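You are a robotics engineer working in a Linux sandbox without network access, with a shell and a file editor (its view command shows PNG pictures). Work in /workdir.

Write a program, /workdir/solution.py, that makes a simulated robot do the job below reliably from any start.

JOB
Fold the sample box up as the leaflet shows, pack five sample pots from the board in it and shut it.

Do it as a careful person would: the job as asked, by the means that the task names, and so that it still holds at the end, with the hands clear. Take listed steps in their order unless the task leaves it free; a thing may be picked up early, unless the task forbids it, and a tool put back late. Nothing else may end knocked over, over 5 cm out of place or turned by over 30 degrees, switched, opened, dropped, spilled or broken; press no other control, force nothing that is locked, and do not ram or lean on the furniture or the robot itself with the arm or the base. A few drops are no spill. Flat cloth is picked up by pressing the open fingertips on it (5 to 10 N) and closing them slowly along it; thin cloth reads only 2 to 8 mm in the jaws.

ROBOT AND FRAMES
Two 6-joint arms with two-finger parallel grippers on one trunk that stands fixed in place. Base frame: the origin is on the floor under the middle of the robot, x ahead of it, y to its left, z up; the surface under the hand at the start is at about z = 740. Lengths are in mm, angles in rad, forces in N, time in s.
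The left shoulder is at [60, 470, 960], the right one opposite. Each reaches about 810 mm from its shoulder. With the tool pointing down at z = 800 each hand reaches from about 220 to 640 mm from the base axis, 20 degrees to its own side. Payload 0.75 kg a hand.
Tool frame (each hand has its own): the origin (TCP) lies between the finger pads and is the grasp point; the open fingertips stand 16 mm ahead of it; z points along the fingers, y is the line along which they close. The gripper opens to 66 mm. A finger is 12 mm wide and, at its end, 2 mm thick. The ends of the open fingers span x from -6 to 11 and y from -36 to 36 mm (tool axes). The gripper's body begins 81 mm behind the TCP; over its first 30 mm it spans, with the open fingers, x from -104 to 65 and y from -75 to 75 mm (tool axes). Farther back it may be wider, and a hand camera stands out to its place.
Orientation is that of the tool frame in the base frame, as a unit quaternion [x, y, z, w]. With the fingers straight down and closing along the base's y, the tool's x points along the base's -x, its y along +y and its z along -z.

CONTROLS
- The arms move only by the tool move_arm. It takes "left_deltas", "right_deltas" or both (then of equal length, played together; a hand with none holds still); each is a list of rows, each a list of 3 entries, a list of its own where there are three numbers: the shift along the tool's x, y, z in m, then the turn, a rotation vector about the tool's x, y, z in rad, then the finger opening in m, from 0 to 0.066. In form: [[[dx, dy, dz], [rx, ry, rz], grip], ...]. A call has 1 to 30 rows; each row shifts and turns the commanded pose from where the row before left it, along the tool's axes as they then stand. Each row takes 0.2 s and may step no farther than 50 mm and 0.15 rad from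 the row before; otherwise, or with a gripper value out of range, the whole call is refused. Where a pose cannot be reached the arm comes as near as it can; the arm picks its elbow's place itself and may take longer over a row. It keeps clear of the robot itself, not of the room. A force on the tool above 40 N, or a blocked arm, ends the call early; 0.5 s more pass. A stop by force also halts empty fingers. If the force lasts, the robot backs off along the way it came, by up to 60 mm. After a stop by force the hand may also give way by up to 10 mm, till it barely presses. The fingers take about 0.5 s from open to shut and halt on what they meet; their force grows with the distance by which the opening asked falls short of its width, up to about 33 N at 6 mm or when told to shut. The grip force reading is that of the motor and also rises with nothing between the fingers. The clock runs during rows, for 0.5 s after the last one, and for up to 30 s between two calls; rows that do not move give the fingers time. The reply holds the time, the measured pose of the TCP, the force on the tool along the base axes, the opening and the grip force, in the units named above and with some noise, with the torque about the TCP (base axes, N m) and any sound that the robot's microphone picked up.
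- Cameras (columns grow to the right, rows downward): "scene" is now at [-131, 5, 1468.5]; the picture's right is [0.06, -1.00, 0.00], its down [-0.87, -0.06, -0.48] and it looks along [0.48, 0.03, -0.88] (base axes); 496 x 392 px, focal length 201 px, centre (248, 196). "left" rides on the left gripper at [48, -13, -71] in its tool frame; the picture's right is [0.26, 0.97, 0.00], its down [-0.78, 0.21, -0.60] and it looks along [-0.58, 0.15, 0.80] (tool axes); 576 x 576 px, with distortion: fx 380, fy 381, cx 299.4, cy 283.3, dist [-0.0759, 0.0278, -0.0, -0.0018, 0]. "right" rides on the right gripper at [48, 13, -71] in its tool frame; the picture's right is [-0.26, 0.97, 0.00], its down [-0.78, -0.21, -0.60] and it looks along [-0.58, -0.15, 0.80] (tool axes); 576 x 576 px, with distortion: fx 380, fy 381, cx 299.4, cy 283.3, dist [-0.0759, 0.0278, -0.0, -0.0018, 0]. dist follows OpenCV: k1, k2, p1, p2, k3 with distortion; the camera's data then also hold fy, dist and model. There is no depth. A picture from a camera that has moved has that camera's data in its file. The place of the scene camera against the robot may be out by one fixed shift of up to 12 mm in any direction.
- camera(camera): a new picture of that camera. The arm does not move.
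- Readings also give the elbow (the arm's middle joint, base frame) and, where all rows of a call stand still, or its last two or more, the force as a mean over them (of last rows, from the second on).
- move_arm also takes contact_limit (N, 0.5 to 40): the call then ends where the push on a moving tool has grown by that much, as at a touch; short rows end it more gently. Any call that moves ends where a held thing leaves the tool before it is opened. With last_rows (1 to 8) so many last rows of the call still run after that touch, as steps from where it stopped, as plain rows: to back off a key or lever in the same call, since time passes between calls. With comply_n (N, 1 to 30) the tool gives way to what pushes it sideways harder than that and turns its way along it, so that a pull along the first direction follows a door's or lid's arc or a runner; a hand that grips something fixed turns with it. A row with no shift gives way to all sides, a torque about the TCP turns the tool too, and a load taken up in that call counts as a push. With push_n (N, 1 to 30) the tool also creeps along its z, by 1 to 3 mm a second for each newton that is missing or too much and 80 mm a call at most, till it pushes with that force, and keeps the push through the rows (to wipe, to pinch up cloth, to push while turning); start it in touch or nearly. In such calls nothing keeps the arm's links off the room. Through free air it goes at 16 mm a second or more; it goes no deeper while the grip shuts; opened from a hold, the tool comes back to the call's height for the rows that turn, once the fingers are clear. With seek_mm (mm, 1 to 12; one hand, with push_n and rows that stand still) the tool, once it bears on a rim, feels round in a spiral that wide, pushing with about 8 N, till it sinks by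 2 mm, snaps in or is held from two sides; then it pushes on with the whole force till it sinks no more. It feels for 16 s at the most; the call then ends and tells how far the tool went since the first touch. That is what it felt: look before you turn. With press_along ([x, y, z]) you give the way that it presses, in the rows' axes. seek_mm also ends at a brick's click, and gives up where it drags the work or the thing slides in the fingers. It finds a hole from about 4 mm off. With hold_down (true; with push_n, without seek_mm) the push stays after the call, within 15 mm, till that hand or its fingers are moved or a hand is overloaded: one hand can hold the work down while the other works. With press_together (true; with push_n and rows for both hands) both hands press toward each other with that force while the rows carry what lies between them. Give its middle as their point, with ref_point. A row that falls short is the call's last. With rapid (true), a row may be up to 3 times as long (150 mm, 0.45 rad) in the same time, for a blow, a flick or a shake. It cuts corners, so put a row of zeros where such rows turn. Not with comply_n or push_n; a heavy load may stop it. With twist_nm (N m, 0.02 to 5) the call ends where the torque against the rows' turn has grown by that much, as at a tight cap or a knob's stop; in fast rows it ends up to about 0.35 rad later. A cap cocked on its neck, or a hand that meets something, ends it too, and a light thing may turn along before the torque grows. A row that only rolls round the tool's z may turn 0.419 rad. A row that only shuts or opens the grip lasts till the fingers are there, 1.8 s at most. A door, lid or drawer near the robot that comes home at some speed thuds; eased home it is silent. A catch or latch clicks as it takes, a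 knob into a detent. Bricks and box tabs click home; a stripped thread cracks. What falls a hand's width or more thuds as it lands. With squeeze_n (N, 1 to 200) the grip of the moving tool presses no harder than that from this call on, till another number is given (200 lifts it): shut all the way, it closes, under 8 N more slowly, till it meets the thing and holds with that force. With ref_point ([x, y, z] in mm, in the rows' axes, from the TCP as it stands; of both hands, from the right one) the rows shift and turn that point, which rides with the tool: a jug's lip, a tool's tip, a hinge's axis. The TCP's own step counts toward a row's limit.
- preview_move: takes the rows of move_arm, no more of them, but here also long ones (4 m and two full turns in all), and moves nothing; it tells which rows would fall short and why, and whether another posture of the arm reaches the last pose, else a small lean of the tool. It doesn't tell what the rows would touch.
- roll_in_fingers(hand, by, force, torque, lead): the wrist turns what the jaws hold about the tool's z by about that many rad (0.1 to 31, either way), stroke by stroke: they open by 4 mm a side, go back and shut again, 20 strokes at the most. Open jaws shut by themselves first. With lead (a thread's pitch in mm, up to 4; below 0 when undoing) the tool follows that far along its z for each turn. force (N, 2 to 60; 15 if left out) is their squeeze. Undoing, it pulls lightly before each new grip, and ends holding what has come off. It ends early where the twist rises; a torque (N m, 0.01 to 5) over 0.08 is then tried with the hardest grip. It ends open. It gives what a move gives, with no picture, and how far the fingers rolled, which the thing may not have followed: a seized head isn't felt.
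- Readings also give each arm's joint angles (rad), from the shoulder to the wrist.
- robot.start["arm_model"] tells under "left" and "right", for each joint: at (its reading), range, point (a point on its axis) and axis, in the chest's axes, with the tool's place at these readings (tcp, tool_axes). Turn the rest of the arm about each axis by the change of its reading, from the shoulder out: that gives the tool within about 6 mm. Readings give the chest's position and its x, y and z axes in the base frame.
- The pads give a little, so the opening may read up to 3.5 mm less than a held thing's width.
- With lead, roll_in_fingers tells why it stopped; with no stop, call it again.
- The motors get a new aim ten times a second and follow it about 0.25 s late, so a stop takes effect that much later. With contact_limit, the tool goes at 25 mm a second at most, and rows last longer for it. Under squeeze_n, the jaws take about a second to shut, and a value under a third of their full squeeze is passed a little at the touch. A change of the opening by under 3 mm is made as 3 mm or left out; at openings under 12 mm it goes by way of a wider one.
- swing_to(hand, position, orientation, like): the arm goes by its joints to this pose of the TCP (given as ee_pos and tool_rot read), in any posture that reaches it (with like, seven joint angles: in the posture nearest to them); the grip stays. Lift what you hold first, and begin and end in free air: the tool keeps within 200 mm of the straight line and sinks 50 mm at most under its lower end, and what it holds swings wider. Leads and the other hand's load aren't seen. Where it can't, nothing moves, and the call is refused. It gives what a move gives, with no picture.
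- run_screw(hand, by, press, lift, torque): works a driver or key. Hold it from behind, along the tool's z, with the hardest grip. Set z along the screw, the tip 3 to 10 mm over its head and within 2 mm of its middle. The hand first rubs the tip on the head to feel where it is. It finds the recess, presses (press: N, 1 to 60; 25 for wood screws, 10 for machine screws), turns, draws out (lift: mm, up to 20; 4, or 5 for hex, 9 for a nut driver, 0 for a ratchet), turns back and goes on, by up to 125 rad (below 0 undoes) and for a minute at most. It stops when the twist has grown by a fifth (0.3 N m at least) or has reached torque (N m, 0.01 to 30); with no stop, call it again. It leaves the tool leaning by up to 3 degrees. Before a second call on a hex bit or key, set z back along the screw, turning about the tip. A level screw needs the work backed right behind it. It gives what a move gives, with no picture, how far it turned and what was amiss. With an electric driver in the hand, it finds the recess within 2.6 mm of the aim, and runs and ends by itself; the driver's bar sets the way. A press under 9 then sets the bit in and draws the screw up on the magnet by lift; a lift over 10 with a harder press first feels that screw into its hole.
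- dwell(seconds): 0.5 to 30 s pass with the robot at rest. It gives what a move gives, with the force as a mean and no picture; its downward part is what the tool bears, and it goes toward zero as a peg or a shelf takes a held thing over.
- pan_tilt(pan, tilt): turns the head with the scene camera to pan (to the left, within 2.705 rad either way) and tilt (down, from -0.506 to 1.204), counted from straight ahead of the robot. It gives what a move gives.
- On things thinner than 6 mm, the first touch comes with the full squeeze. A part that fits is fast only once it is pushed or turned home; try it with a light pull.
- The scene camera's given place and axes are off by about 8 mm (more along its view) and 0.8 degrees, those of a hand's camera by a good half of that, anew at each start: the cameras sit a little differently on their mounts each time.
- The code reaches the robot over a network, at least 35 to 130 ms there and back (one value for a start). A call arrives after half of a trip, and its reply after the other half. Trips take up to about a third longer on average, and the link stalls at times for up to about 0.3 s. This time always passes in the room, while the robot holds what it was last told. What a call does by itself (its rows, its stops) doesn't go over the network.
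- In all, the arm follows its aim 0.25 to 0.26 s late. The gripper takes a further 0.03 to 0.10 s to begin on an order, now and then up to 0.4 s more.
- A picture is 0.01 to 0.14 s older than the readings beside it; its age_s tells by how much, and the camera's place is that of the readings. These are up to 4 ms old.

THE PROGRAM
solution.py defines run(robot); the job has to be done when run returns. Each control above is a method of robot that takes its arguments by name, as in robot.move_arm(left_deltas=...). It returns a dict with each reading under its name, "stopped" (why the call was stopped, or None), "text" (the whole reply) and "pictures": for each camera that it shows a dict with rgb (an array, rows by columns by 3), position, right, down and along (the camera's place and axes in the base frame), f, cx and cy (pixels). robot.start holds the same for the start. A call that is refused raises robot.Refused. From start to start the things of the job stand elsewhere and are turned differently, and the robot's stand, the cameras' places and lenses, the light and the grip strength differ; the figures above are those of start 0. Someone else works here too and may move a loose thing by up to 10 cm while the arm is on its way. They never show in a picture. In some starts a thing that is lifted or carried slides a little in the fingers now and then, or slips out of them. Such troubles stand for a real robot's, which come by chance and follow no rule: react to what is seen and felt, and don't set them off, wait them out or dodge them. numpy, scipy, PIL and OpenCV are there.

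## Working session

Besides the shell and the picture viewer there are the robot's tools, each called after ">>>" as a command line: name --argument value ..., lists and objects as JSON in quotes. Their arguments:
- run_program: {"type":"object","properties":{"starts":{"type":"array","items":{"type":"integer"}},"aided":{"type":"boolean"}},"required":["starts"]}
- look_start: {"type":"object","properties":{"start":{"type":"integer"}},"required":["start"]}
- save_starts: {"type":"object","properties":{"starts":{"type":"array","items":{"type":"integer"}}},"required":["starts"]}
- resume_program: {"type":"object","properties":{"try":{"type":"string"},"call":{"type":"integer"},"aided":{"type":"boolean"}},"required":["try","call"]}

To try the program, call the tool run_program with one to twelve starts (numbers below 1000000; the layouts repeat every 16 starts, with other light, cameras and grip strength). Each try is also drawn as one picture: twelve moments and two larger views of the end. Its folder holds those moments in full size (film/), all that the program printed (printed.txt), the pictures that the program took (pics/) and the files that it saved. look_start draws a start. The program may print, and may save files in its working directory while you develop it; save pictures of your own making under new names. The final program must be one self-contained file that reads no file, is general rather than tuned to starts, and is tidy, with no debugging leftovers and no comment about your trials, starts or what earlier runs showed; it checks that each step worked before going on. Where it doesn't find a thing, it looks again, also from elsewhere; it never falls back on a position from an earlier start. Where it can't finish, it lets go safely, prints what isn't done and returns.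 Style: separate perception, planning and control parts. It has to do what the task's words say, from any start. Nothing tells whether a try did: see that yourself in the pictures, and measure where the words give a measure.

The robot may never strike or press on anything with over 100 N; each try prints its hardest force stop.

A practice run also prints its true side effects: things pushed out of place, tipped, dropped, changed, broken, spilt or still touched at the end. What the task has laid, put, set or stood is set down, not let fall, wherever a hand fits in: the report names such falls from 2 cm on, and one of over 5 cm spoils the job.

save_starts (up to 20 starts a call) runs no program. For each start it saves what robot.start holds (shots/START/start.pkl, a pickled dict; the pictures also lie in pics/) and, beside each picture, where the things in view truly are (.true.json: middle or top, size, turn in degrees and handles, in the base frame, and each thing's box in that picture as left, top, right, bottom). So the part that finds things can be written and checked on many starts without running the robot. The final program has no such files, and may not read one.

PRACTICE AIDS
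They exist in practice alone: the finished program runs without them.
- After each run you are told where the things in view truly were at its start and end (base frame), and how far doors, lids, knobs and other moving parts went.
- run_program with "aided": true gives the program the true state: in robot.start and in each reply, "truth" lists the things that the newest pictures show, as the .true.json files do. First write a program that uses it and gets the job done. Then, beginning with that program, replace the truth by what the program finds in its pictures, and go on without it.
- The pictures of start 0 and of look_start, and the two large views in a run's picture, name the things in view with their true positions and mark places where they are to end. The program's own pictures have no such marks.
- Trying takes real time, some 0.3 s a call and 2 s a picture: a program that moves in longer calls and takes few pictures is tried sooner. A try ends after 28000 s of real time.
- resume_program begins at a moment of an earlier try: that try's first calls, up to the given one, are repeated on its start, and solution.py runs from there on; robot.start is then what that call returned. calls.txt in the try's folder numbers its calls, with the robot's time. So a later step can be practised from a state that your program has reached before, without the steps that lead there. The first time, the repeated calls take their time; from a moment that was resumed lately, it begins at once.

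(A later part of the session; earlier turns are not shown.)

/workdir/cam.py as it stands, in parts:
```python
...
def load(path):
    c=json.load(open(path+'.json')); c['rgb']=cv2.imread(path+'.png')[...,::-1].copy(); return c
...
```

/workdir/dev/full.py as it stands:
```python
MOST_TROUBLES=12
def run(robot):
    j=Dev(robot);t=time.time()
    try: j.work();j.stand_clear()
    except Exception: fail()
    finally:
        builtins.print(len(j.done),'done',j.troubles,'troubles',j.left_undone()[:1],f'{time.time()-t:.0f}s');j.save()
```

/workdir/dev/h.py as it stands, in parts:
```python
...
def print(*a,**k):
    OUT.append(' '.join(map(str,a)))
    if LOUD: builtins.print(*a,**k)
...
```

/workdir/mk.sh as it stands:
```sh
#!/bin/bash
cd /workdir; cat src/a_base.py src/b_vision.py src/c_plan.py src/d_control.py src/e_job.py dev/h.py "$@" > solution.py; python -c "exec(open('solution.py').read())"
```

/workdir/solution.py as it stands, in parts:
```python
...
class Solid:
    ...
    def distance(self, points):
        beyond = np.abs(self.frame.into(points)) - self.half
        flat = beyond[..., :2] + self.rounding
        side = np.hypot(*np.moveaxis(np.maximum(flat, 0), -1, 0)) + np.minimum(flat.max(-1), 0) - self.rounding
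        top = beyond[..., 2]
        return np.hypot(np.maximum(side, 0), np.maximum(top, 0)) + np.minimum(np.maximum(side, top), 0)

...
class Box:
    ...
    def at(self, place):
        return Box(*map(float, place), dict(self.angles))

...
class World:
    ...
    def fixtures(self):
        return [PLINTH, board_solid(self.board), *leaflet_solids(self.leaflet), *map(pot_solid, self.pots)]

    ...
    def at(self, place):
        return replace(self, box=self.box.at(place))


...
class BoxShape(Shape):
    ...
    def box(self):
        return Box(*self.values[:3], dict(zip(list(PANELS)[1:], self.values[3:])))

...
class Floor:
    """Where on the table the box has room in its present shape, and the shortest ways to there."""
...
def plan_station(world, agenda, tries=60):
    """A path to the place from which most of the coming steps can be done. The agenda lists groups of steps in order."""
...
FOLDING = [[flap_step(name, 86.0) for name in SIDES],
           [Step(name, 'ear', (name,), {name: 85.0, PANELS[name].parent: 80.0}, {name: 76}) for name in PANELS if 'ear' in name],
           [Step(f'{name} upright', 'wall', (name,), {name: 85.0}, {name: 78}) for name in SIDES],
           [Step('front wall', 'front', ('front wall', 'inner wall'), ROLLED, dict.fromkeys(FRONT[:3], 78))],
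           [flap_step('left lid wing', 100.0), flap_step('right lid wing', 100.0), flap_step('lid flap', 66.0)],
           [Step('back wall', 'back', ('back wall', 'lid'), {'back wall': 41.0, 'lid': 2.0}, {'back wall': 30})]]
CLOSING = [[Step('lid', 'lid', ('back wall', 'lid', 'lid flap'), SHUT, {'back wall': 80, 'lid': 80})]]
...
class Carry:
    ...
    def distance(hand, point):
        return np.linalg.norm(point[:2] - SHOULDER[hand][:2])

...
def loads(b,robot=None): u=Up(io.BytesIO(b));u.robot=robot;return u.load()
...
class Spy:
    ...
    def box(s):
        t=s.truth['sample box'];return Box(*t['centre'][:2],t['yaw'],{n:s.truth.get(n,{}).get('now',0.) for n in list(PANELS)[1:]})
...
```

```bash
cd /workdir && grep -n "" runs/104_start3/out.txt | sed -n '/before pots/,$p' | cut -c1-190 | head -150; ls runs/104_start3 | head -30
```

```text
198:== before pots call 519 t 1424 345,121,7 
199:  carry left [ 267. -114.  749.] [398. 155. 743.] 12 lean 24.0
200:   pot [-3.8  2.6  0. ] | 345,121,7 
201:   the pot is not 38.8 | 345,121,7 
202:   fit 529 l 0 0.57 [6.3 1.7 0.3] RLW:+8 LF:+9
203:   fit 529 l 40 0.55 [6.2 1.6 0.3] RLW:+8 LF:+9
204:   the pot has sl 38.8 | 345,121,7 
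205:   stands [-5.2 -1.   0. ] | 345,121,7 
206:== pot call 533 t 1453 345,121,7 
207:  carry right [ 206. -182.  749.] [351. 123. 743.] 6 lean 34.0
208:   TROUBLE a pot is not where it was | 345,121,7 
209:   fit 544 l 54 0.75 [ 3.5  0.5 -0.2] 
210:   found | 345,121,7 
211:   fit 547 l 54 0.74 [ 3.7  0.6 -0.2] LF:+11
212:   stock 4 1 | 345,121,7 
213:== before pots' call 553 t 1512 345,121,7 
214:  carry left [233. -34. 749.] [404. 101. 743.] 13 lean 12.0
215:   pot [-2.6  2.2  0. ] | 345,121,7 
216:   the pot is not 38.1 | 345,121,7 
217:   fit 564 l 0 0.60 [2.1 2.8 0.1] RLW:+8 LF:+9
218:   the pot has sl 38.1 | 345,121,7 
219:   stands [-8.9  9.   0. ] | 345,121,7 
220:== pot' call 568 t 1546 345,121,7 
221:  carry right [197. -94. 749.] [292. 144. 743.] -6 lean 34.0
222:   pot [0.1 0.6 0. ] | 345,121,7 
223:   the pot is not 40.2 | 345,121,7 
224:   fit 578 r 0 0.56 [3.2 2.1 0. ] RLW:+8 LF:+9
225:   fit 578 r 40 0.55 [2.7 2.1 0.2] RLW:+8 LF:+9
226:   the pot has sl 40.2 | 345,121,7 
227:   stands [ 0.5 -0.7  0. ] | 345,121,7 
228:== pot'' call 582 t 1579 345,121,7 
229:   TROUBLE no pot is in sight and in reach | 345,121,7 
230:   fit 587 l 54 0.76 [ 3.9  0.7 -0.2] LF:+9
231:   found | 345,121,7 
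232:   fit 590 l 54 0.75 [ 3.7  0.5 -0.2] LF:+6
233:   stock 2 3 | 345,121,7 
234:   station [ 363.7  121.5 -358.2] | 345,121,7 
235:   fit 596 l 0 0.69 [ 5.9 -2.   0.1] LF:+9
236:   the wall is no 1.8 | 342,121,7 
237:   fit 603 l 54 0.77 [3.5 0.5 0.2] LF:+7
238:== before pots'' call 603 t 1627 355,120,2 
239:   TROUBLE no pot is in sight and in reach | 355,120,2 
240:   fit 606 l 54 0.73 [4.3 1.  0. ] LF:+11
241:   found | 355,120,2 
242:   fit 609 l 54 0.75 [4.2 0.9 0. ] LF:+10
243:   stock 2 3 | 355,120,2 
244:   station [ 374.2  105.9 -363. ] | 355,120,2 
245:   fit 615 l 0 0.75 [ 5.9 -1.3  0.3] LF:+9
246:   the wall is no 2.1 | 353,121,2 
247:   fit 622 l 54 0.76 [ 3.5 -0.4  0.5] LF:+7
248:== before pots''' call 622 t 1665 367,108,-3 
249:  carry left [315. 341. 740.] [370. 108. 743.] 4 lean 34.0
250:   TROUBLE there is no free way for the left arm | 367,108,-3 
251:   fit 625 l 54 0.76 [ 3.1 -0.7  0.5] LF:+6
252:   found | 367,108,-3 
253:   fit 628 l 54 0.74 [ 3.1 -0.3  0.5] LF:+7
254:   stock 2 3 | 367,108,-3 
255:== before pots'''' call 631 t 1682 367,108,-3 
256:  carry left [345. 335. 740.] [370. 108. 743.] 4 lean 34.0
257:   TROUBLE a pot is not where it was | 367,108,-3 
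258:   fit 638 l 54 0.77 [ 3.  -1.1  0.5] LLW:-6
259:   found | 367,108,-3 
260:   fit 641 l 54 0.77 [ 3.1 -0.3  0.5] 
261:   stock 2 3 | 367,108,-3 
262:== before pots''''' call 644 t 1709 367,108,-3 
263:  carry left [470.  53. 740.] [370. 108. 743.] 5 lean 0.0
264:   TROUBLE a pot is not where it was | 367,108,-3 
265:   fit 652 l 54 0.75 [3.8 2.7 0.5] LF:+14
266:   found | 367,108,-3 
267:   fit 655 l 54 0.75 [3.4 1.7 0.5] LF:+11
268:   stock 2 3 | 367,108,-3 
269:== before pots'''''' call 662 t 1751 367,108,-3 
270:  carry right [ 206. -184.  749.] [317.  85. 743.] -1 lean 12.0
271:   pot [0.1 1.1 0. ] | 367,108,-3 
272:   the pot is not 40.2 | 367,108,-3 
273:   the pot has sl 40.2 | 367,108,-3 
274:   stands [-2.4 -2.7  0. ] | 367,108,-3 
275:== pot''' call 675 t 1776 367,108,-3 
276:   TROUBLE no pot is in sight and in reach | 367,108,-3 
277:   fit 680 l 54 0.80 [3.3 0.1 0.3] LF:+9
278:   found | 367,108,-3 
279:   fit 683 l 54 0.80 [3.7 0.2 0.3] LF:+10
280:   stock 1 4 | 367,108,-3 
281:   station [ 385.7   93.2 -362.7] | 367,108,-3 
282:   fit 689 l 0 0.71 [ 5.4 -2.   0.6] LF:+9
283:   the wall is no 2.1 | 363,108,-3 BW:40
284:   fit 696 l 54 0.78 [3.7 0.7 0.6] 
285:== before pots''''''' call 696 t 1826 379,95,-3 
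286:   TROUBLE no pot is in sight and in reach | 379,95,-3 
287:   fit 699 l 54 0.77 [3.3 0.3 0.6] 
288:   found | 379,95,-3 
289:   fit 702 l 54 0.77 [3.4 1.2 0.6] LFE:+7
290:   stock 1 4 | 379,95,-3 
291:   station [ 337.4  126.2 -367.4] | 379,95,-3 
292:   fit 708 l 0 0.67 [ 5.6 -0.6  0.8] LF:+9
293:   the wall is no 1.8 | 376,95,-3 
294:   fit 715 l 54 0.75 [3.2 0.3 0.1] LF:+7
295:== before pots'''''''' call 715 t 1864 329,126,-7 RS:89
296:  carry left [487. 140. 740.] [332. 126. 743.] 19 lean 0.0
297:   TROUBLE a pot is not where it was | 329,126,-7 
298:   fit 722 l 54 0.86 [ 3.9  0.8 -0. ] LF:+11
299:   found | 329,126,-7 
300:   fit 725 l 54 0.82 [3.9 1.4 0. ] LF:+10
301:   stock 1 4 | 329,126,-7 
302:== before pots''''''''' call 728 t 1888 329,126,-7 
303:  carry left [428.  65. 740.] [333. 127. 743.] 2 lean 0.0
304:   TROUBLE a pot is not where it was | 329,126,-7 
305:Traceback (most recent call last):
306:  File "solution.py", line 2616, in carry
307:    Job.carry(s,plan);s.mark('pot')
308:    ~~~~~~~~~^^^^^^^^
309:  File "solution.py", line 2362, in carry
310:    home, goal = plan.pick.shifted(self.pick(plan)), plan.goal
311:                                   ~~~~~~~~~^^^^^^
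312:  File "solution.py", line 2344, in pick
313:    raise Astray('a pot is not where it was')
314:<run_path>.Astray: a pot is not where it was
315:
calls.txt
film
film.png
log.txt
looks.pkl
marks.pkl
out.txt
pics
printed.txt
solution.py
```

```bash
cd /workdir && cat src/b_vision.py
```

```text
# ======================================================================================================================
# Perception: models of the things are laid over the pictures and moved until their edges match
# ======================================================================================================================

# How the logarithms of red, green and blue rise from the surroundings into a thing; UNKNOWN takes any change.
CARD_TONE, BOARD_TONE, WHITE_TONE, UNKNOWN = np.array([[-1.2, 3.4, -1.2], [-3, 6.3, -3], [0, 0, 0.8], [0, 0, 0]])
ANY_TONES = np.array([[0, 1, 0], [-1, 2, -1], [1.5, 0, -1.5]], np.float32)
CLEAR_EDGE = 0.2
JOINT_DOUBT = np.radians([0.5, 1.2, 1.5, 2.0, 3.0, 2.0])
MOUNT_DOUBT = {'scene': (8, 8, 8, 0.8, 0.8, 0.8), 'left': (4, 4, 4, 0.3, 0.3, 0.3), 'right': (4, 4, 4, 0.3, 0.3, 0.3)}
POSE_DOUBT = (0.8, 0.8, 0.8, 0.2, 0.2, 0.2)
SEARCHED = (440, 0), (250, 560)


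@dataclass
class Calibration:
    """Where a camera is said to sit on its hand, and how the arm and the camera differ from what is said."""
    seat: Frame = None
    joints: np.ndarray = field(default_factory=lambda: np.zeros(6))
    shift: np.ndarray = field(default_factory=lambda: np.zeros(3))
    mount: np.ndarray = field(default_factory=lambda: np.zeros(6))


def read_pose(reading, hand):
    return np.array(reading[hand + '_ee_pos'], float), Rotation.from_quat(reading[hand + '_tool_rot']).as_matrix()


def read_joints(reading, hand):
    return solve_arm(hand, *read_pose(reading, hand))


def read_gap(reading, hand):
    return float(np.clip(reading[hand + '_finger_gap'], 0, FULL_GAP))


def read_camera(picture):
    axes = Rotation.from_matrix(np.column_stack([picture['right'], picture['down'], picture['along']]))
    return Frame(np.array(picture['position'], float), axes.as_matrix())


def first_calibrations(start):
    seats = {hand: Frame(*read_pose(start, hand)).inverse() @ read_camera(start['pictures'][hand]) for hand in HANDS}
    return {camera: Calibration(seats.get(camera)) for camera in ('scene',) + HANDS}


class View:
    """One picture and the place of the camera that took it."""

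    def __init__(self, camera, picture, reading, calibrations):
        self.camera, self.calibrations = camera, calibrations
        self.tones = np.log(cv2.GaussianBlur(picture['rgb'].astype(np.float32), (0, 0), 0.8) + 10)
        self.focal = np.array([picture['f'], picture.get('fy', picture['f'])])
        self.centre = np.array([picture['cx'], picture['cy']])
        self.distortion = np.array(picture.get('dist', np.zeros(5)), float)
        self.joints = {hand: read_joints(reading, hand) for hand in HANDS}
        self.gaps = {hand: read_gap(reading, hand) for hand in HANDS}
        self.mounted = calibrations[camera].seat or read_camera(picture)
        if camera in HANDS:
            tool = read_camera(picture) @ self.mounted.inverse()
            self.joints[camera] = solve_arm(camera, tool.origin, tool.rot)
        self.nudge = np.zeros(6)
        self.blind = self.find_blind()

    def carrier(self):
        """The true frame of the hand that carries the camera."""
        if self.camera not in HANDS:
            return Frame.flat(0, 0, 0)
        calibration = self.calibrations[self.camera]
        arm = Arm(self.camera, self.joints[self.camera] + calibration.joints)
        return Frame(arm.tcp + calibration.shift, arm.rot) @ Frame.of_step(self.nudge)

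    def frame(self):
        return self.carrier() @ self.mounted @ Frame.of_step(self.calibrations[self.camera].mount)

    def project(self, points):
        """Pixels of points given in the camera's frame."""
        flat = points[..., :2] / np.maximum(points[..., 2:], 1)
        x, y = flat[..., 0], flat[..., 1]
        k1, k2, p1, p2, _ = self.distortion
        r2 = np.minimum(x * x + y * y, 2.5)
        skew = np.stack([2 * p1 * x * y + p2 * (r2 + 2 * x * x), p1 * (r2 + 2 * y * y) + 2 * p2 * x * y], -1)
        return (flat * (1 + k1 * r2 + k2 * r2 * r2)[..., None] + skew) * self.focal + self.centre

    def rays(self, pixels):
        matrix = np.array([[self.focal[0], 0, self.centre[0]], [0, self.focal[1], self.centre[1]], Z])
        flat = cv2.undistortPoints(np.asarray(pixels, float).reshape(-1, 1, 2), matrix, self.distortion)[:, 0]
        return unit(vectors(*flat.T, 1)) @ self.frame().rot.T

    def find_blind(self, cell=4):
        """The pixels in which the robot itself, or the rim of the picture, is in the way."""
        rows, columns = self.tones.shape[:2]
        grid = np.stack(np.meshgrid(np.arange(cell / 2, columns, cell), np.arange(cell / 2, rows, cell)), -1)
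        eye, rays = self.frame().origin, self.rays(grid)
        blind = PLINTH.hides(eye, eye + 1500 * rays, 6)
        for hand in HANDS:
            if hand == self.camera:
                centres, radii = self.carrier().out(hand_balls(self.gaps[hand])) - eye, HAND_BALLS[:, 3] + 3
                centres, radii = centres[BALL_SIDES != 0], radii[BALL_SIDES != 0]
            else:
                arm = Arm(hand, self.joints[hand] + self.calibrations[hand].joints)
                centres, radii = arm.balls(self.gaps[hand]) - eye, BALL_RADII + 8
            ahead = np.maximum(rays @ centres.T, 0)
            blind |= ((centres ** 2).sum(-1) - ahead ** 2 < radii ** 2).any(-1)
        blind = cv2.resize(blind.reshape(grid.shape[:2]).astype(np.uint8), (columns, rows), interpolation=0)
        return np.pad(blind[3:-3, 3:-3], 3, constant_values=1) > 0

    def index(self, pixels):
        rows, columns = self.blind.shape
        return (np.clip(pixels[..., 1] + 0.5, 0, rows - 1).astype(int),
                np.clip(pixels[..., 0] + 0.5, 0, columns - 1).astype(int))

    def match(self, inner, outer, tone):
        """For each row of pairs of points in the camera's frame, how well the pairs lie across edges."""
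        inner, outer = self.index(self.project(inner)), self.index(self.project(outer))
        strength = edge_strength(self.tones[inner] - self.tones[outer], tone) / CLEAR_EDGE
        return (np.clip(strength - 0.4, -0.4, 1) * ~(self.blind[inner] | self.blind[outer])).mean(-1)


def edge_strength(change, tone):
    strength = (change * tone).sum(-1)
    return strength if tone.any(-1).all() else np.where(tone.any(-1), strength, np.linalg.norm(change @ ANY_TONES.T, axis=-1))


@dataclass
class Edges:
    """Points on the edges of a thing, each with the way along and out of the edge, its tone and the part it is on."""
    points: np.ndarray
    along: np.ndarray
    outward: np.ndarray
    tone: np.ndarray
    part: np.ndarray

    @staticmethod
    def of_outline(corners, step, tone, part=0, closed=True):
        """For corners that run counterclockwise round a flat face."""
        corners = np.asarray(corners, float)
        ends = np.roll(corners, -1, axis=0)
        normal = unit(np.cross(corners - corners[0], ends - corners[0]).sum(0))
        points, along = [], []
        for a, b in zip(corners, ends if closed else ends[:-1]):
            count = int(np.linalg.norm(b - a) / step + 0.3)
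            points += [a + (b - a) * (i + 0.5) / count for i in range(count)]
            along += [unit(b - a)] * count
        return Edges(np.array(points), np.array(along), np.cross(along, normal), np.tile(tone, (len(points), 1)),
                     np.full(len(points), part))

    def __len__(self):
        return len(self.points)

    def __add__(self, other):
        return Edges(*(np.concatenate(pair) for pair in zip(vars(self).values(), vars(other).values())))

    def __getitem__(self, chosen):
        return Edges(*(part[chosen] for part in vars(self).values()))

    def placed(self, frames):
        origins, rots = np.array([f.origin for f in frames])[self.part], np.array([f.rot for f in frames])[self.part]
        return Edges(rotate(rots, self.points) + origins, rotate(rots, self.along), rotate(rots, self.outward),
                     self.tone, np.zeros_like(self.part))


class Shape:
    """A rigid thing on the table, with the numbers that place it: x, y and yaw."""

    def __init__(self, values, outline=None):
        self.values, self.outline = np.array(values, float), outline

    def frames(self, view):
        return [on_table(self.values[:3])]

    def edges(self, view):
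        return self.outline


def trace_blank():
    """The edges of all panels, and for each point on a crease the number of the panel that turns about it."""
    def rectangle(xs, ys):
        return vectors(np.take(sorted(xs), (0, 1, 1, 0)), np.take(sorted(ys), (0, 0, 1, 1)), CARD)

    names, traced, creases = list(PANELS), [], []
    for number, (name, panel) in enumerate(PANELS.items()):
        corners = vectors(*panel.outline.T, CARD)
        if cv2.contourArea(panel.outline.astype(np.float32), oriented=True) < 0:
            corners = corners[::-1]
        edges = Edges.of_outline(corners, 5, CARD_TONE, number)
        crease = np.zeros(len(edges), int)
        for other, neighbour in enumerate(PANELS.values()):
            beyond = (edges.points + 1.2 * edges.outward)[:, :2]
            meets = [cv2.pointPolygonTest(neighbour.outline.astype(np.float32), tuple(p), False) > 0 for p in beyond]
            if other != number:
                crease[meets] = max(number, other)
        if name == 'inner wall':
            on_tab = (np.abs(np.abs(edges.points[:, 0]) - np.mean(TAB_SPAN)) < np.ptp(TAB_SPAN) / 2)
            edges.points[on_tab & (edges.outward[:, 1] < -0.9), 1] -= TAB_LENGTH
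        traced.append(edges)
        creases.append(crease)
    for side in (-1, 1):
        slot = Edges.of_outline(rectangle(np.multiply(side, SLOT_SPAN), SLOT_ROW), 4, -CARD_TONE, names.index('base'))
        traced.append(slot)
        creases.append(np.zeros(len(slot), int))
    return sum(traced[1:], traced[0]), np.concatenate(creases)


BLANK_EDGES, BLANK_CREASES = trace_blank()


class BoxShape(Shape):
    """The box, with the angle of every panel after its place. Panels in doubt, and what hangs on them, are left out."""

    def __init__(self, box, in_doubt=()):
        super().__init__(np.r_[box.place, list(box.angles.values())])
        self.shown = np.array([not set(lineage(name)) & set(in_doubt) for name in PANELS])

    @property
    def box(self):
        return Box(*self.values[:3], dict(zip(list(PANELS)[1:], self.values[3:])))

    def frames(self, view):
        return list(self.box.panel_frames().values())

    def edges(self, view):
        frames, eye = self.frames(view), view.frame().origin
        angles = np.r_[90.0, self.values[3:]]
        marked = (np.abs(angles[BLANK_CREASES]) > 30) & self.shown[BLANK_CREASES] & self.shown[BLANK_EDGES.part]
        edges, creased = BLANK_EDGES[marked], BLANK_CREASES[marked] > 0
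        raised = np.array([frame.rot[2, 2] < 0.97 or frame.out(PANELS[name].frame.origin)[2] > TABLE_Z + 8
                           for name, frame in zip(PANELS, frames)])[edges.part]
        edges.tone[raised | creased] = UNKNOWN
        edges.points[raised, 2] = CARD / 2
        placed = edges.placed(frames)
        near = placed.points + 5 * unit(eye - placed.points)
        hidden = [solid.hides(eye, near) & (edges.part != part)
                  for part, solid in enumerate(self.box.solids().values()) if self.shown[part]]
        return edges[~np.any(hidden, axis=0)]


class PotShape(Shape):
    """A pot, placed by x, y, an idle yaw and the height of its foot over the table."""

    def frames(self, view):
        return [Frame.flat(*self.values[:2], 0, TABLE_Z + self.values[3])]

    def edges(self, view):
        circle = np.linspace(0, 360, 36, endpoint=False)
        outward = vectors(cosd(circle), sind(circle), 0)
        rim = Edges(POT_RADIUS * outward + POT_HEIGHT * Z, np.cross(Z, outward), outward,
                    np.tile(WHITE_TONE, (len(circle), 1)), np.zeros(len(circle), int))
        rim.points[outward @ self.frames(view)[0].into(view.frame().origin) > POT_RADIUS, 2] -= POT_LID
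        return rim


class Fingers(Shape):
    """The two open fingers of the hand that carries the camera."""

    def frames(self, view):
        return [view.carrier()]

    def edges(self, view):
        lines = []
        for side in (-1, 1):
            inner, outer = vectors([-1.14, 9.12], side * (view.gaps[view.camera] / 2 - 0.18), TIP_AHEAD)
            corners = [inner + vectors(-10.2, 2.4 * side, -30), inner, outer, outer + vectors(5, 10.7 * side, -25)]
            lines.append(Edges.of_outline(corners, 1.6, UNKNOWN, closed=False))
        return lines[0] + lines[1]


class Sighting:
    """One thing in one view: where its edges should show, and where edges do show nearby."""

    def __init__(self, view, shape, screens=()):
        self.view, self.shape, self.screens = view, shape, screens

    def visible(self):
        edges = self.shape.edges(self.view)
        points, frame = edges.placed(self.shape.frames(self.view)).points, self.view.frame()
        local = frame.into(points)
        seen = local[:, 2] > 20
        if not isinstance(self.shape, Fingers):
            seen &= ~self.view.blind[self.view.index(self.view.project(local))]
        for solid in self.screens:
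            seen &= ~solid.hides(frame.origin, points)
        return edges[seen]

    def pixels(self, offset=0.0):
        points = self.edges.placed(self.shape.frames(self.view)).points
        return self.view.project(self.view.frame().into(points + offset))

    def measure(self, reach):
        self.edges = self.visible()
        placed, pixels = self.edges.placed(self.shape.frames(self.view)), self.pixels()
        self.normals = unit(self.pixels(placed.along) - pixels)[:, ::-1] * (1, -1)
        self.normals *= np.sign(((self.pixels(placed.outward) - pixels) * self.normals).sum(-1) + 1e-9)[:, None]
        self.found, self.weights = pixels, np.zeros(len(pixels))
        if not len(pixels):
            return
        steps = np.arange(-reach - 1.5, reach + 1.6, 0.5)
        line = (pixels[:, None] + steps[:, None] * self.normals[:, None]).astype(np.float32)
        tones = cv2.remap(self.view.tones, line, None, cv2.INTER_LINEAR, borderMode=cv2.BORDER_REPLICATE)
        strength, steps = edge_strength(tones[:, :-4] - tones[:, 4:], self.edges.tone[:, None]), steps[2:-2]
        best = np.argmax((strength * np.exp(-0.5 * (steps / reach) ** 2))[:, 1:-1], axis=1) + 1
        before, peak, after = (strength[np.arange(len(best)), best + k] for k in (-1, 0, 1))
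        between = np.clip((before - after) / np.minimum(before + after - 2 * peak, -1e-6) / 2, -1, 1)
        self.found = pixels + (steps[best] + between / 2)[:, None] * self.normals
        self.weights = np.clip(2 * peak / CLEAR_EDGE - 0.3, 0, 1)

    def misses(self):
        return ((self.found - self.pixels()) * self.normals).sum(-1)

    def agreement(self):
        """For each visible point of an edge, how far the picture bears it out."""
        self.measure(4)
        return self.weights * (np.abs(self.misses()) < 2.2)


def adjust(sightings, unknowns, reaches):
    """Changes the unknowns, given as (values, expected values, doubts), until the models' edges lie on the pictures'."""
    free = [(values, i, mean, doubt) for values, means, doubts in unknowns
            for i, (mean, doubt) in enumerate(zip(np.broadcast_to(means, len(values)).tolist(), doubts)) if doubt > 0]
    for reach in reaches:
        for sighting in sightings:
            sighting.measure(reach)
        misses, weights = np.concatenate([s.misses() for s in sightings]), np.concatenate([s.weights for s in sightings])
        slopes = np.zeros((len(misses), len(free)))
        for column, (values, i, _, doubt) in enumerate(free):
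            values[i] += doubt / 100
            slopes[:, column] = 100 * (misses - np.concatenate([s.misses() for s in sightings]))
            values[i] -= doubt / 100
        astray, step = np.array([(mean - values[i]) / doubt for values, i, mean, doubt in free]), np.zeros(len(free))
        for _ in range(8):
            trust = slopes.T * weights / (1 + ((misses - slopes @ step) / (reach / 4)) ** 2) / 4
            step = np.linalg.solve(trust @ slopes + np.eye(len(free)), trust @ misses + astray)
        for (values, i, _, doubt), change in zip(free, step):
            values[i] += change * doubt


def grid(*axes):
    return np.stack(np.meshgrid(*axes, indexing='ij'), -1).reshape(-1, len(axes))


def around(middle, reach, step):
    return middle + step * np.arange(-round(reach / step), round(reach / step) + 1)


def rate_places(view, shape, places, slack, count=110):
    """How well the picture shows the thing at each of many places (x, y, yaw), give or take the slack."""
    edges = shape.edges(view).placed(shape.frames(view))
    edges = edges[np.unique(np.linspace(0, len(edges) - 1, count).astype(int))]
    home, camera = on_table(shape.values[:3]), view.frame()
    pairs = [home.into(edges.points + way * slack * edges.outward) for way in (-1, 1)]
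    ratings = []
    for some in np.array_split(places, len(places) // 2000 + 1):
        rots, origins = np.swapaxes(turn(2, some[:, 2]), 1, 2), vectors(some[:, :1], some[:, 1:2], TABLE_Z)
        ratings.append(view.match(*(camera.into(points @ rots + origins) for points in pairs), edges.tone))
    return np.concatenate(ratings)


def search(view, shape, places, step, yaw_step):
    """Puts the thing at the best of these places, which lie a step apart; tells how well it shows there."""
    ratings = rate_places(view, shape, places, step)
    best = places[np.argsort(ratings)[-40:]]
    finer = (best[:, None] + grid(*[around(0, s / 2, s / 4) for s in (step, step, yaw_step)])).reshape(-1, 3)
    ratings = rate_places(view, shape, finer, max(step / 2, 3.0), 300)
    shape.values[:3] = finer[np.argmax(ratings)]
    return ratings.max()


def align(view, shape, reach):
    """Turns a hand's view by up to so many degrees, till the thing shows where it is held to be."""
    edges = Sighting(view, shape).visible().placed(shape.frames(view))
    camera, hand = view.frame(), view.carrier()
    turns = grid(around(0, reach, 0.8), around(0, reach, 0.8), around(0, reach, 2.0))
    rots = Rotation.from_rotvec(turns, degrees=True).as_matrix()
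    slack = 0.014 * np.linalg.norm(edges.points - camera.origin, axis=1, keepdims=True)
    ratings = view.match(*(camera.into(edges.points + way * slack * edges.outward) @ rots for way in (-1, 1)), edges.tone)
    rot = view.mounted.rot @ rots[np.argmax(ratings)] @ view.mounted.rot.T
    pivot = hand.into(camera.origin)
    view.nudge[:] = np.r_[pivot - rot @ pivot, np.degrees(to_rotvec(rot))]
    view.blind = view.find_blind()


def match_view(view, shape, screens):
    """Finds how far a hand is from where it reads, from a thing of known place; tells how well the thing then shows."""
    align(view, shape, 7)
    sighting = Sighting(view, shape, screens)
    adjust([sighting], [(view.nudge, 0, (25, 25, 25, 4, 4, 4))], (12, 8, 5, 3))
    return sighting.agreement().mean()


def find_mount(view):
    """From the sight of its own fingers, finds where a hand's camera sits."""
    fingers, mount = Fingers([]), view.calibrations[view.camera].mount
    sighting = Sighting(view, fingers)
    mount[:] = 0
    sighting.measure(1)
    shifts = grid(around(0, 13, 1), around(0, 12, 1), around(0, 14, 2))
    pixels = view.project(view.mounted.into(sighting.edges.points) - shifts[:, None])
    tones = cv2.GaussianBlur(view.tones, (0, 0), 1.5)
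    change = tones[view.index(pixels - 3 * sighting.normals)] - tones[view.index(pixels + 3 * sighting.normals)]
    mount[:3] = shifts[np.argmax(np.minimum(edge_strength(change, UNKNOWN), 0.4).mean(-1))]
    adjust([sighting], [(mount, 0, MOUNT_DOUBT[view.camera])], (8, 5, 3))
    return sighting.agreement().mean()


def calibrate(views, shape):
    """Finds the errors of the arms and cameras, together with the place of the box, from several views of it."""
    calibrations, sightings = views[0].calibrations, [Sighting(view, shape) for view in views]
    unknowns = [(shape.values, shape.values, (30, 30, 10))]
    for camera in sorted({view.camera for view in views}):
        unknowns.append((calibrations[camera].mount, 0, MOUNT_DOUBT[camera]))
        if camera in HANDS:
            unknowns += [(calibrations[camera].joints, 0, JOINT_DOUBT), (calibrations[camera].shift, 0, (1.5, 1.5, 1.5))]
    for view in views:
        if view.camera in HANDS:
            sightings.append(Sighting(view, Fingers([])))
            unknowns.append((view.nudge, 0, POSE_DOUBT))
    adjust(sightings, unknowns, (5, 4, 3))
    return [s.agreement().mean() for s in sightings]


def find_blank(view):
    shape = BoxShape(Box(400, 0, 0))
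    search(view, shape, grid(np.arange(190, 680, 14.0), np.arange(-480, 560, 14.0), np.arange(-180, 180, 6.0)), 14, 6)
    sighting = Sighting(view, shape)
    adjust([sighting], [(shape.values, shape.values, (30, 30, 10))], (3, 2))
    return shape if sighting.agreement().sum() > 130 else None


def find_pots(view, middle, reach, foot, least=0.45):
    """The pots that stand at this height near a place, the clearest first."""
    eye = view.frame().origin
    step = max(2.0, np.linalg.norm(eye - vectors(*middle, TABLE_Z)) / 250)
    places = grid(around(middle[0], reach[0], step), around(middle[1], reach[1], step), [0.0])
    ratings = rate_places(view, PotShape([*middle, 0, foot]), places, 2 + step / 2)
    pots = []
    while ratings.max() > least and len(pots) < 2 * POT_COUNT:
        pot = PotShape([*places[np.argmax(ratings)], foot])
        adjust([Sighting(view, pot)], [(pot.values, pot.values, (5, 5))], (4, 3))
        ratings[np.linalg.norm(places[:, :2] - pot.values[:2], axis=1) < 1.7 * POT_RADIUS] = -1
        pots.append(vectors(*pot.values[:2], TABLE_Z + foot))
    return pots


def board_shape(place):
    corners = vectors(*(np.array([(-1, -1), (1, -1), (1, 1), (-1, 1)]) * BOARD_HALF[:2]).T, 2 * BOARD_HALF[2])
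    return Shape(place, Edges.of_outline(corners, 5, BOARD_TONE))


def find_board(view, pots):
    middle = np.median(pots, axis=0)
    shape = board_shape([*middle[:2], 0])
    places = grid(around(middle[0], 60, 6), around(middle[1], 60, 6), np.arange(0, 180, 3.0))
    inside = np.abs(rotate(turn(2, -places[:, 2:]), np.array(pots) - vectors(places[:, :1], places[:, 1:2], 0)))
    carried = (inside[..., :2] < np.array(BOARD_HALF[:2]) - POT_RADIUS / 2).all(-1).sum(-1)
    search(view, shape, places[carried == carried.max()], 6, 3)
    adjust([Sighting(view, shape, map(pot_solid, pots))], [(shape.values, shape.values, (4, 4, 2))], (2,))
    return shape.values


def refind_board(view, place):
    """The board stays where it was unless it shows clearly better somewhere near."""
    shape = board_shape(place)
    before = search(view, shape, np.array([place]), 6, 3)
    after = search(view, shape, grid(around(place[0], 114, 6), around(place[1], 114, 6), around(place[2], 30, 3)), 6, 3)
    return shape.values if after > before + 0.1 else place


def find_leaflet(view):
    """The place of the leaflet, which faces the robot, or None."""
    shape = Shape([600, 400, -90], Edges.of_outline(LEAFLET_SHEET, 8, WHITE_TONE))
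    places = grid(np.arange(300, 950, 16.0), np.arange(-800, 800, 16.0), np.arange(-150, -29, 5.0))
    if search(view, shape, places, 16, 5) < 0.4:
        return None
    adjust([Sighting(view, shape)], [(shape.values, shape.values, (10, 10, 4))], (3, 2))
    return shape.values


def find_world(view, box):
    """The things around the blank, or None if the pots on their board do not show."""
    pots = find_pots(view, *SEARCHED, 2 * BOARD_HALF[2], 0.5)[:POT_COUNT]
    return World(box, find_board(view, pots), find_leaflet(view), pots) if len(pots) > 2 else None


def fit_box(view, box, screens, reaches=(12, 8, 5, 3), in_doubt=()):
    """Fits a box that is nearly right to a view, and tells how well the view bears it out, from 0 to 1."""
    shape = BoxShape(box, in_doubt)
    sighting = Sighting(view, shape, screens)
    doubts = [6, 6, 2] + [4 * (angle > 10) for angle in box.angles.values()]
    adjust([sighting], [(shape.values, shape.values.copy(), doubts), (view.nudge, 0, POSE_DOUBT)], reaches)
    agreement = sighting.agreement()
    weights = 1 + sighting.edges.tone.any(-1)
    return shape.box, (weights * agreement).sum() / (weights.sum() + 20)


def find_box(view, box, screens, reach, sweep, in_doubt=()):
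    """Looks for the box, in the shape that it is held to have, within so many mm and degrees of its last place."""
    shape = BoxShape(box, in_doubt)
    step = np.linalg.norm(view.frame().origin - box.frame.origin) / 60
    yaw_step = step / 2.5
    search(view, shape, grid(around(box.x, reach, step), around(box.y, reach, step), around(box.yaw, sweep, yaw_step)), step, yaw_step)
    return fit_box(view, shape.box, screens, (6, 4, 3), in_doubt)


def find_angles(sights, screens, in_doubt):
    """The angles of the panels in doubt, from views that are each given with the box as it was found in them.

    Each panel hangs on the one before it. The first two are looked for together."""
    def support(angles):
        total = 0.0
        for view, box in sights:
            sighting = Sighting(view, BoxShape(box.bent(angles), in_doubt[len(angles):]), screens)
            agreement = sighting.agreement()
            total += (agreement[np.array([in_doubt[0] in lineage(name) for name in PANELS])[sighting.edges.part]] - 0.6).sum()
        return total

    found = {}
    for names in filter(None, (in_doubt[:2], in_doubt[2:])):
        tried = grid(*(np.arange(0, 112, min(2.0 + len(names), 300 / PANELS[name].length)) for name in names))
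        found = max(({**found, **dict(zip(names, angles))} for angles in tried), key=support)
    return found
```

```bash
cd /workdir && sed -n 1,197p runs/104_start3/out.txt | grep -E "TROUBLE|STOP|^== |station|found|stock" | cut -c1-170; cat runs/104_start3/printed.txt | tail -20; ls shots/3; python -c "
import json,glob
for f in glob.glob('shots/3/pics/*scene*.true.json')+glob.glob('shots/3/*scene*.true.json'):
    for t in json.load(open(f)) if isinstance(json.load(open(f)),list) else json.load(open(f))['things']:
        if 'pot' in t['name'] or 'leaf' in t['name'] or t['name']=='sample box': print({k:v for k,v in t.items() if k in('name','centre','yaw','size','top')})
"
```

```text
== survey call 39 t 111 341,211,-88 
== before left side call 39 t 111 341,211,-88 
== left side call 68 t 189 340,208,-88 
== before right side call 68 t 189 340,208,-88 
   TROUBLE the edge has slipped off the finger | 340,212,-89 
   found 15.0 | 340,212,-89 
   station [ 448.7  243.  -153.5] | 340,212,-89 
== before right side' call 100 t 259 446,235,-154 LS:86
== right side call 125 t 321 446,237,-153 
== before right front ear call 125 t 321 446,237,-153 
== right front ear call 148 t 387 448,224,-155 
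== before right back ear call 148 t 387 448,224,-155 
== right back ear call 171 t 453 445,228,-156 
== before left front ear call 171 t 453 445,228,-156 
== left front ear call 194 t 518 448,218,-152 
   station [ 450.7  310.  -152.3] | 448,218,-152 
== before left back ear call 205 t 542 440,307,-152 LS:87
== left back ear call 227 t 601 448,302,-151 
== before left side upright call 227 t 601 448,302,-151 
== left side upright call 236 t 622 445,299,-151 
== before right side upright call 236 t 622 445,299,-151 
== right side upright call 245 t 644 446,296,-152 
   station [ 463.6  102.8 -136.2] | 446,296,-152 
== before front wall call 256 t 674 460,101,-137 RS:87
   TROUBLE the edge has slipped off the finger | 461,101,-137 LFE:83
   found 4.0 0.0 | 458,98,-137 
   station [ 461.7   99.4 -136.6] | 458,98,-137 
== before front wall' call 290 t 757 458,98,-137 
   TROUBLE the edge has slipped off the finger | 457,95,-137 WT:12 IW:2 LFE:83
   found 8.0 0.0 | 454,91,-137 
   station [ 456.5   91.7 -161.5] | 454,91,-137 
== before front wall'' call 332 t 910 455,88,-161 RS:87
== front wall call 370 t 1021 453,87,-160 
   station [ 637.4  252.6 -274.4] | 453,87,-160 
== before left lid wing call 381 t 1047 625,252,85 
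== left lid wing call 411 t 1129 625,250,86 
== before right lid wing call 411 t 1129 625,250,86 
== right lid wing call 442 t 1216 619,246,86 
== before lid flap call 442 t 1216 619,246,86 
== lid flap call 468 t 1289 618,244,86 
   station [ 337.3  124.1 -354.2] | 618,244,86 
== before back wall call 480 t 1324 334,119,6 
== back wall call 499 t 1384 335,121,6 
   stock 5 0 | 335,121,6 
   station [ 352.9  121.1 -353.4] | 335,121,6 
Traceback (most recent call last): | File "solution.py", line 2616, in carry | File "solution.py", line 2362, in carry | File "solution.py", line 2344, in pick | <run_path>.Astray: a pot is not where it was
13 done 13 troubles ['pots'] 1893s
pics
start.pkl
{'name': 'sample box', 'centre': [341.0, 211.0, 741.0], 'size': [203.0, 148.0, 3.0], 'yaw': -88.0}
{'name': 'sample pot', 'centre': [330.0, -129.0, 761.0], 'size': [42.0, 42.0, 25.0], 'yaw': 37.0}
{'name': 'sample pot', 'centre': [283.0, -58.0, 761.0], 'size': [42.0, 42.0, 25.0], 'yaw': 71.0}
{'name': 'sample pot', 'centre': [373.0, -50.0, 761.0], 'size': [42.0, 42.0, 25.0], 'yaw': 54.0}
{'name': 'sample pot', 'centre': [377.0, -200.0, 761.0], 'size': [42.0, 42.0, 25.0], 'yaw': 3.0}
{'name': 'sample pot', 'centre': [420.0, -121.0, 761.0], 'size': [42.0, 42.0, 25.0], 'yaw': 20.0}
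```

View /workdir/runs/104_start3/film.png

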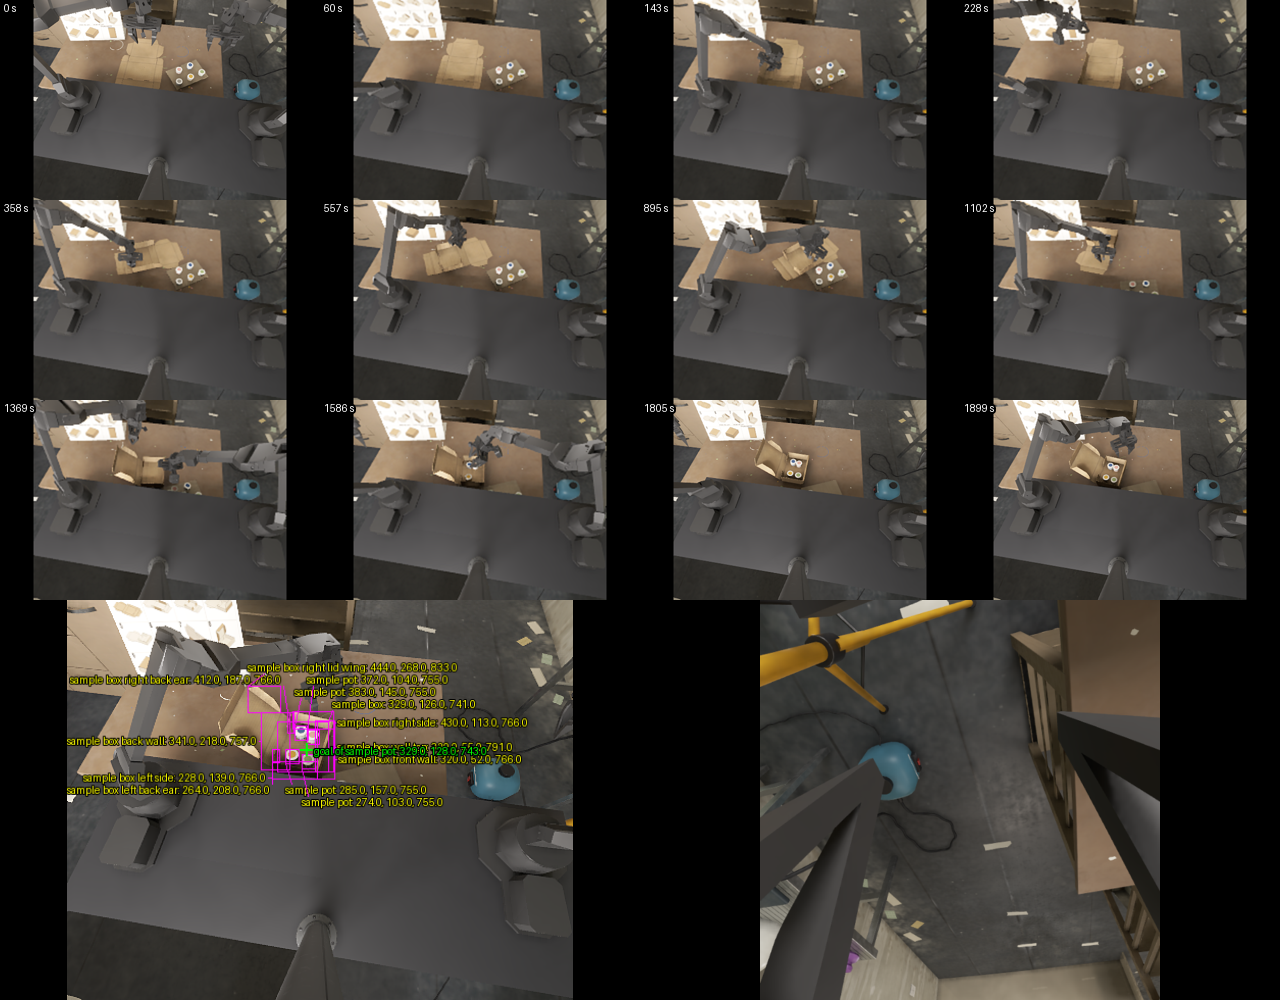

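```bash
cd /workdir && cat tmp/v1.py | head -20; cat > tmp/m1.py <<'E'
import sys,pickle
exec(open('solution.py').read())
M=pickle.load(open(sys.argv[1]+'/marks.pkl','rb'))
for k,(t,n,b) in M.items():
    st,T=loads(b);w=st['world']
    print(k,n,w.box.place,w.board,[np.round(p['centre'][:2]).astype(int).tolist() for p in T.get('pots',[])])
print([k for k in T])
E
python tmp/m1.py runs/104_start3 | cut -c1-200; sed -n '/before front wall..  *call 332/,/before left lid wing/p' runs/104_start3/out.txt | cut -c1-200; sed -n 368,382p runs/104_start3/log.txt
```

```text
exec(open('solution.py').read())
import sys
def L(run): return [loads(b) for b in pickle.load(open(glob.glob(f'runs/{run}/looks.pkl')[0],'rb'))]
D=('back wall','lid','lid flap')
def test(run,ns):
    ls=[l for l in L(run) if l['n'] in ns and l['reach']]
    sights=[]
    for l in ls:
        v=unpackview(l['views'][0]);w=l['world'].at(l['truth'].place+[-6,0,0]).bent(SHUT)
        cover=[w.box.solids()['lid']]
        out=[]
        for scr in ([],cover):
            b,sh=find_box(v,w.box,w.screens()+scr,54,24,D);out.append(f'{sh:.2f} {b.place-l["truth"].place}')
        builtins.print(run,l['n'],out,'pots',len([p for p in find_pots(v,b.frame.origin[:2],(100,100),CARD) if w.in_box(p)]))
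        if sh>.55: sights.append((v,b))
    t=time.time()
    for ss in [sights[:3],sights[2:]] if len(sights)>1 else [sights]:
        builtins.print('   ',len(ss),find_angles(ss,w.screens(),('lid',)),find_angles(ss,w.screens(),D),[l['truth'].angles[k] for k in D],round(time.time()-t))
test('089_start1',range(603,609));test('099_start12',range(617,622))
== before front wall'' call 332 t 910 455,88,-161 RS:87
   seat 0.4 | 455,88,-161 
   rock -3.0 -7.1 | 455,87,-161 WT:40 IW:16
   stood | 455,87,-161 RS:84 RFE:85 FW:62 WT:35 IW:11 LFE:85
   the inner wall 2.1 | 455,87,-161 RFE:83 FW:31 WT:10 IW:-1 LFE:83
   the inner wall 2.1 | 455,87,-161 FW:33 WT:86 IW:9
   rolled | 455,87,-161 RS:91 RFE:92 FW:91 WT:98 IW:47 LS:91 LFE:92
   the inner wall 8.4 | 455,86,-161 RS:89 RFE:90 WT:71 IW:109 LFE:90
   SOUND 359 ['heard: click, click'] ['heard']
   sheared 9.4 | 455,87,-161 WT:80 IW:101
   sheared 9.1 | 454,87,-160 WT:82 IW:98
   sheared 9.1 | 453,88,-160 
   fit 370 l 54 0.84 [4.4 0.6 0.6] WT:+9 IW:-9
   seen 87.8 86.8 | 453,87,-160 IW:96
== front wall call 370 t 1021 453,87,-160 
   station [ 637.4  252.6 -274.4] | 453,87,-160 
   fit 373 l 0 0.64 [ 5.4  0.9 -0.9] WT:+7 IW:-9
   the wall is no 1.8 | 452,87,-160 
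   fit 381 l 54 0.88 [2.1 0.5 0.9] IW:-9
  plan left lid wing left 20 0.0
== before left lid wing call 381 t 1047 625,252,85 
368 move_arm l [ 474.3   42.4 1018.6] F[ 1. -3. -1.] g66.1 26
369 dwell  0
370 camera  0
371 move_arm l [369.   32.4 849.4] F[-3.  5. -0.] g39.9 10
372 dwell  0
373 camera  0
374 move_arm l [366.1  37.4 787.6] F[ 0. -0.  1.] g39.9 4
375 move_arm l [365.5  38.6 784.1] F[-1.  0.  3.] g1.8 4
376 move_arm l [548.8 319.6 790.1] F[-5.  1. -0.] g1.8 30
377 move_arm l [610.4 356.8 789.3] F[-6.  2.  0.] g1.8 6
378 move_arm l [612.6 357.1 847.4] F[ 2. -1. -4.] g33.9 10
379 move_arm l [471.3 254.5 999. ] F[ 6. -3. -0.] g65.8 10
380 dwell  0
381 camera  0
382 move_arm l [406.8 143.8 831.8] F[ 1. -1.  2.] g65.8 9
```

```bash
cd /workdir && ./mk.sh dev/full.py; sed -i 's/print(/builtins.print(/' tmp/m1.py && python tmp/m1.py runs/104_start3 | cut -c1-200 | sed -n '1p;18,28p'; cat > tmp/m2.py <<'E'
import sys,pickle
exec(open('solution.py').read())
P=builtins.print
M=pickle.load(open('runs/104_start3/marks.pkl','rb'))
st,T=loads(M['front wall'][2]);w=st['world'];done=st['done']
ag=[g for g in ([s for s in g if s.name not in done] for g in FOLDING+CLOSING) if g]
fl=Floor(w,True);P('start room',fl.room[fl.start])
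path=plan_station(w,ag)
for p in path[::2]:
    rim=w.box.at(p).rim(10)
    P(p,[round(s.distance(rim).min()) for s in w.fixtures()])
E
python tmp/m2.py
```

```text
survey 39 [343.5 212.  -88.1] [ 366.5 -106.3   32.8] [[330, -129], [283, -58], [373, -50], [377, -200], [420, -121]]
right side upright 245 [ 448.6  297.8 -151.2] [ 366.5 -106.3   32.8] [[329, -130], [283, -59], [373, -50], [376, -201], [420, -121]]
before front wall 256 [ 463.8  101.9 -136.5] [ 366.5 -106.3   32.8] [[329, -130], [283, -59], [373, -50], [376, -201], [420, -121]]
before front wall' 290 [ 461.7   99.4 -136.6] [ 366.5 -106.3   32.8] [[329, -130], [283, -59], [373, -50], [376, -201], [420, -121]]
before front wall'' 332 [ 458.    89.9 -160.4] [ 366.5 -106.3   32.8] [[258, -103], [246, -19], [331, -49], [271, -187], [344, -133]]
front wall 370 [ 457.4   87.6 -159.4] [ 366.5 -106.3   32.8] [[258, -103], [246, -19], [331, -49], [271, -187], [343, -133]]
before left lid wing 381 [ 627.1  252.5 -274.1] [ 366.5 -106.3   32.8] [[194, 8], [194, -77], [256, -19], [205, -160], [274, -102]]
left lid wing 411 [ 629.   251.2 -274.1] [ 366.5 -106.3   32.8] [[194, 8], [194, -77], [256, -19], [205, -160], [274, -102]]
before right lid wing 411 [ 629.   251.2 -274.1] [ 366.5 -106.3   32.8] [[194, 8], [194, -77], [256, -19], [205, -160], [274, -102]]
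right lid wing 442 [ 622.9  247.2 -274. ] [ 366.5 -106.3   32.8] [[194, 8], [194, -77], [256, -19], [205, -160], [274, -102]]
before lid flap 442 [ 622.9  247.2 -274. ] [ 366.5 -106.3   32.8] [[194, 8], [194, -77], [256, -19], [205, -160], [274, -102]]
lid flap 468 [ 622.3  244.1 -274.2] [ 366.5 -106.3   32.8] [[194, 8], [194, -77], [256, -19], [205, -160], [274, -102]]
start room -2.0
[ 457.4   87.6 -159.4] [153, -4, 213, 214, 87, 37, 8, 8, 16]
[ 467.4   96.8 -165.8] [167, -4, 205, 206, 77, 28, 8, 8, 15]
[ 477.4  106.  -172.2] [183, -2, 200, 201, 62, 18, 8, 8, 28]
[ 487.4  115.1 -178.6] [175, -2, 198, 199, 47, 8, 8, 10, 17]
[ 497.4  124.3 -185. ] [161, -2, 199, 200, 36, 10, 8, 8, 15]
[ 507.4  133.5 -191.4] [147, -2, 197, 197, 21, 16, 8, 8, 32]
[ 517.4  142.6 -197.8] [135, -2, 189, 190, 12, 8, 8, 8, 48]
[ 527.4  151.8 -204.2] [126, -2, 177, 178, 25, 16, 8, 8, 60]
[ 537.4  161.  -210.5] [119, -2, 160, 161, 10, 33, 8, 8, 70]
[ 547.4  170.1 -216.9] [116, -2, 139, 141, 18, 47, 8, 8, 76]
[ 557.4  179.3 -223.3] [115, -2, 116, 117, 37, 57, 8, 12, 90]
[ 567.4  188.5 -229.7] [109, -2, 92, 93, 51, 63, 8, 43, 114]
[ 577.4  197.6 -236.1] [106, -2, 71, 72, 62, 80, 8, 57, 145]
[ 587.4  206.8 -242.5] [106, -2, 57, 58, 68, 108, 29, 76, 164]
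[ 597.4  216.  -248.9] [110, 0, 53, 53, 88, 138, 50, 102, 186]
[ 607.4  225.1 -255.3] [118, 29, 52, 52, 118, 158, 68, 132, 214]
[ 617.4  234.3 -261.7] [130, 42, 52, 52, 145, 184, 95, 165, 245]
[ 627.4  243.5 -268. ] [145, 66, 44, 44, 168, 214, 128, 199, 279]
[ 637.4  252.6 -274.4] [152, 99, 32, 32, 196, 249, 163, 230, 314]
```

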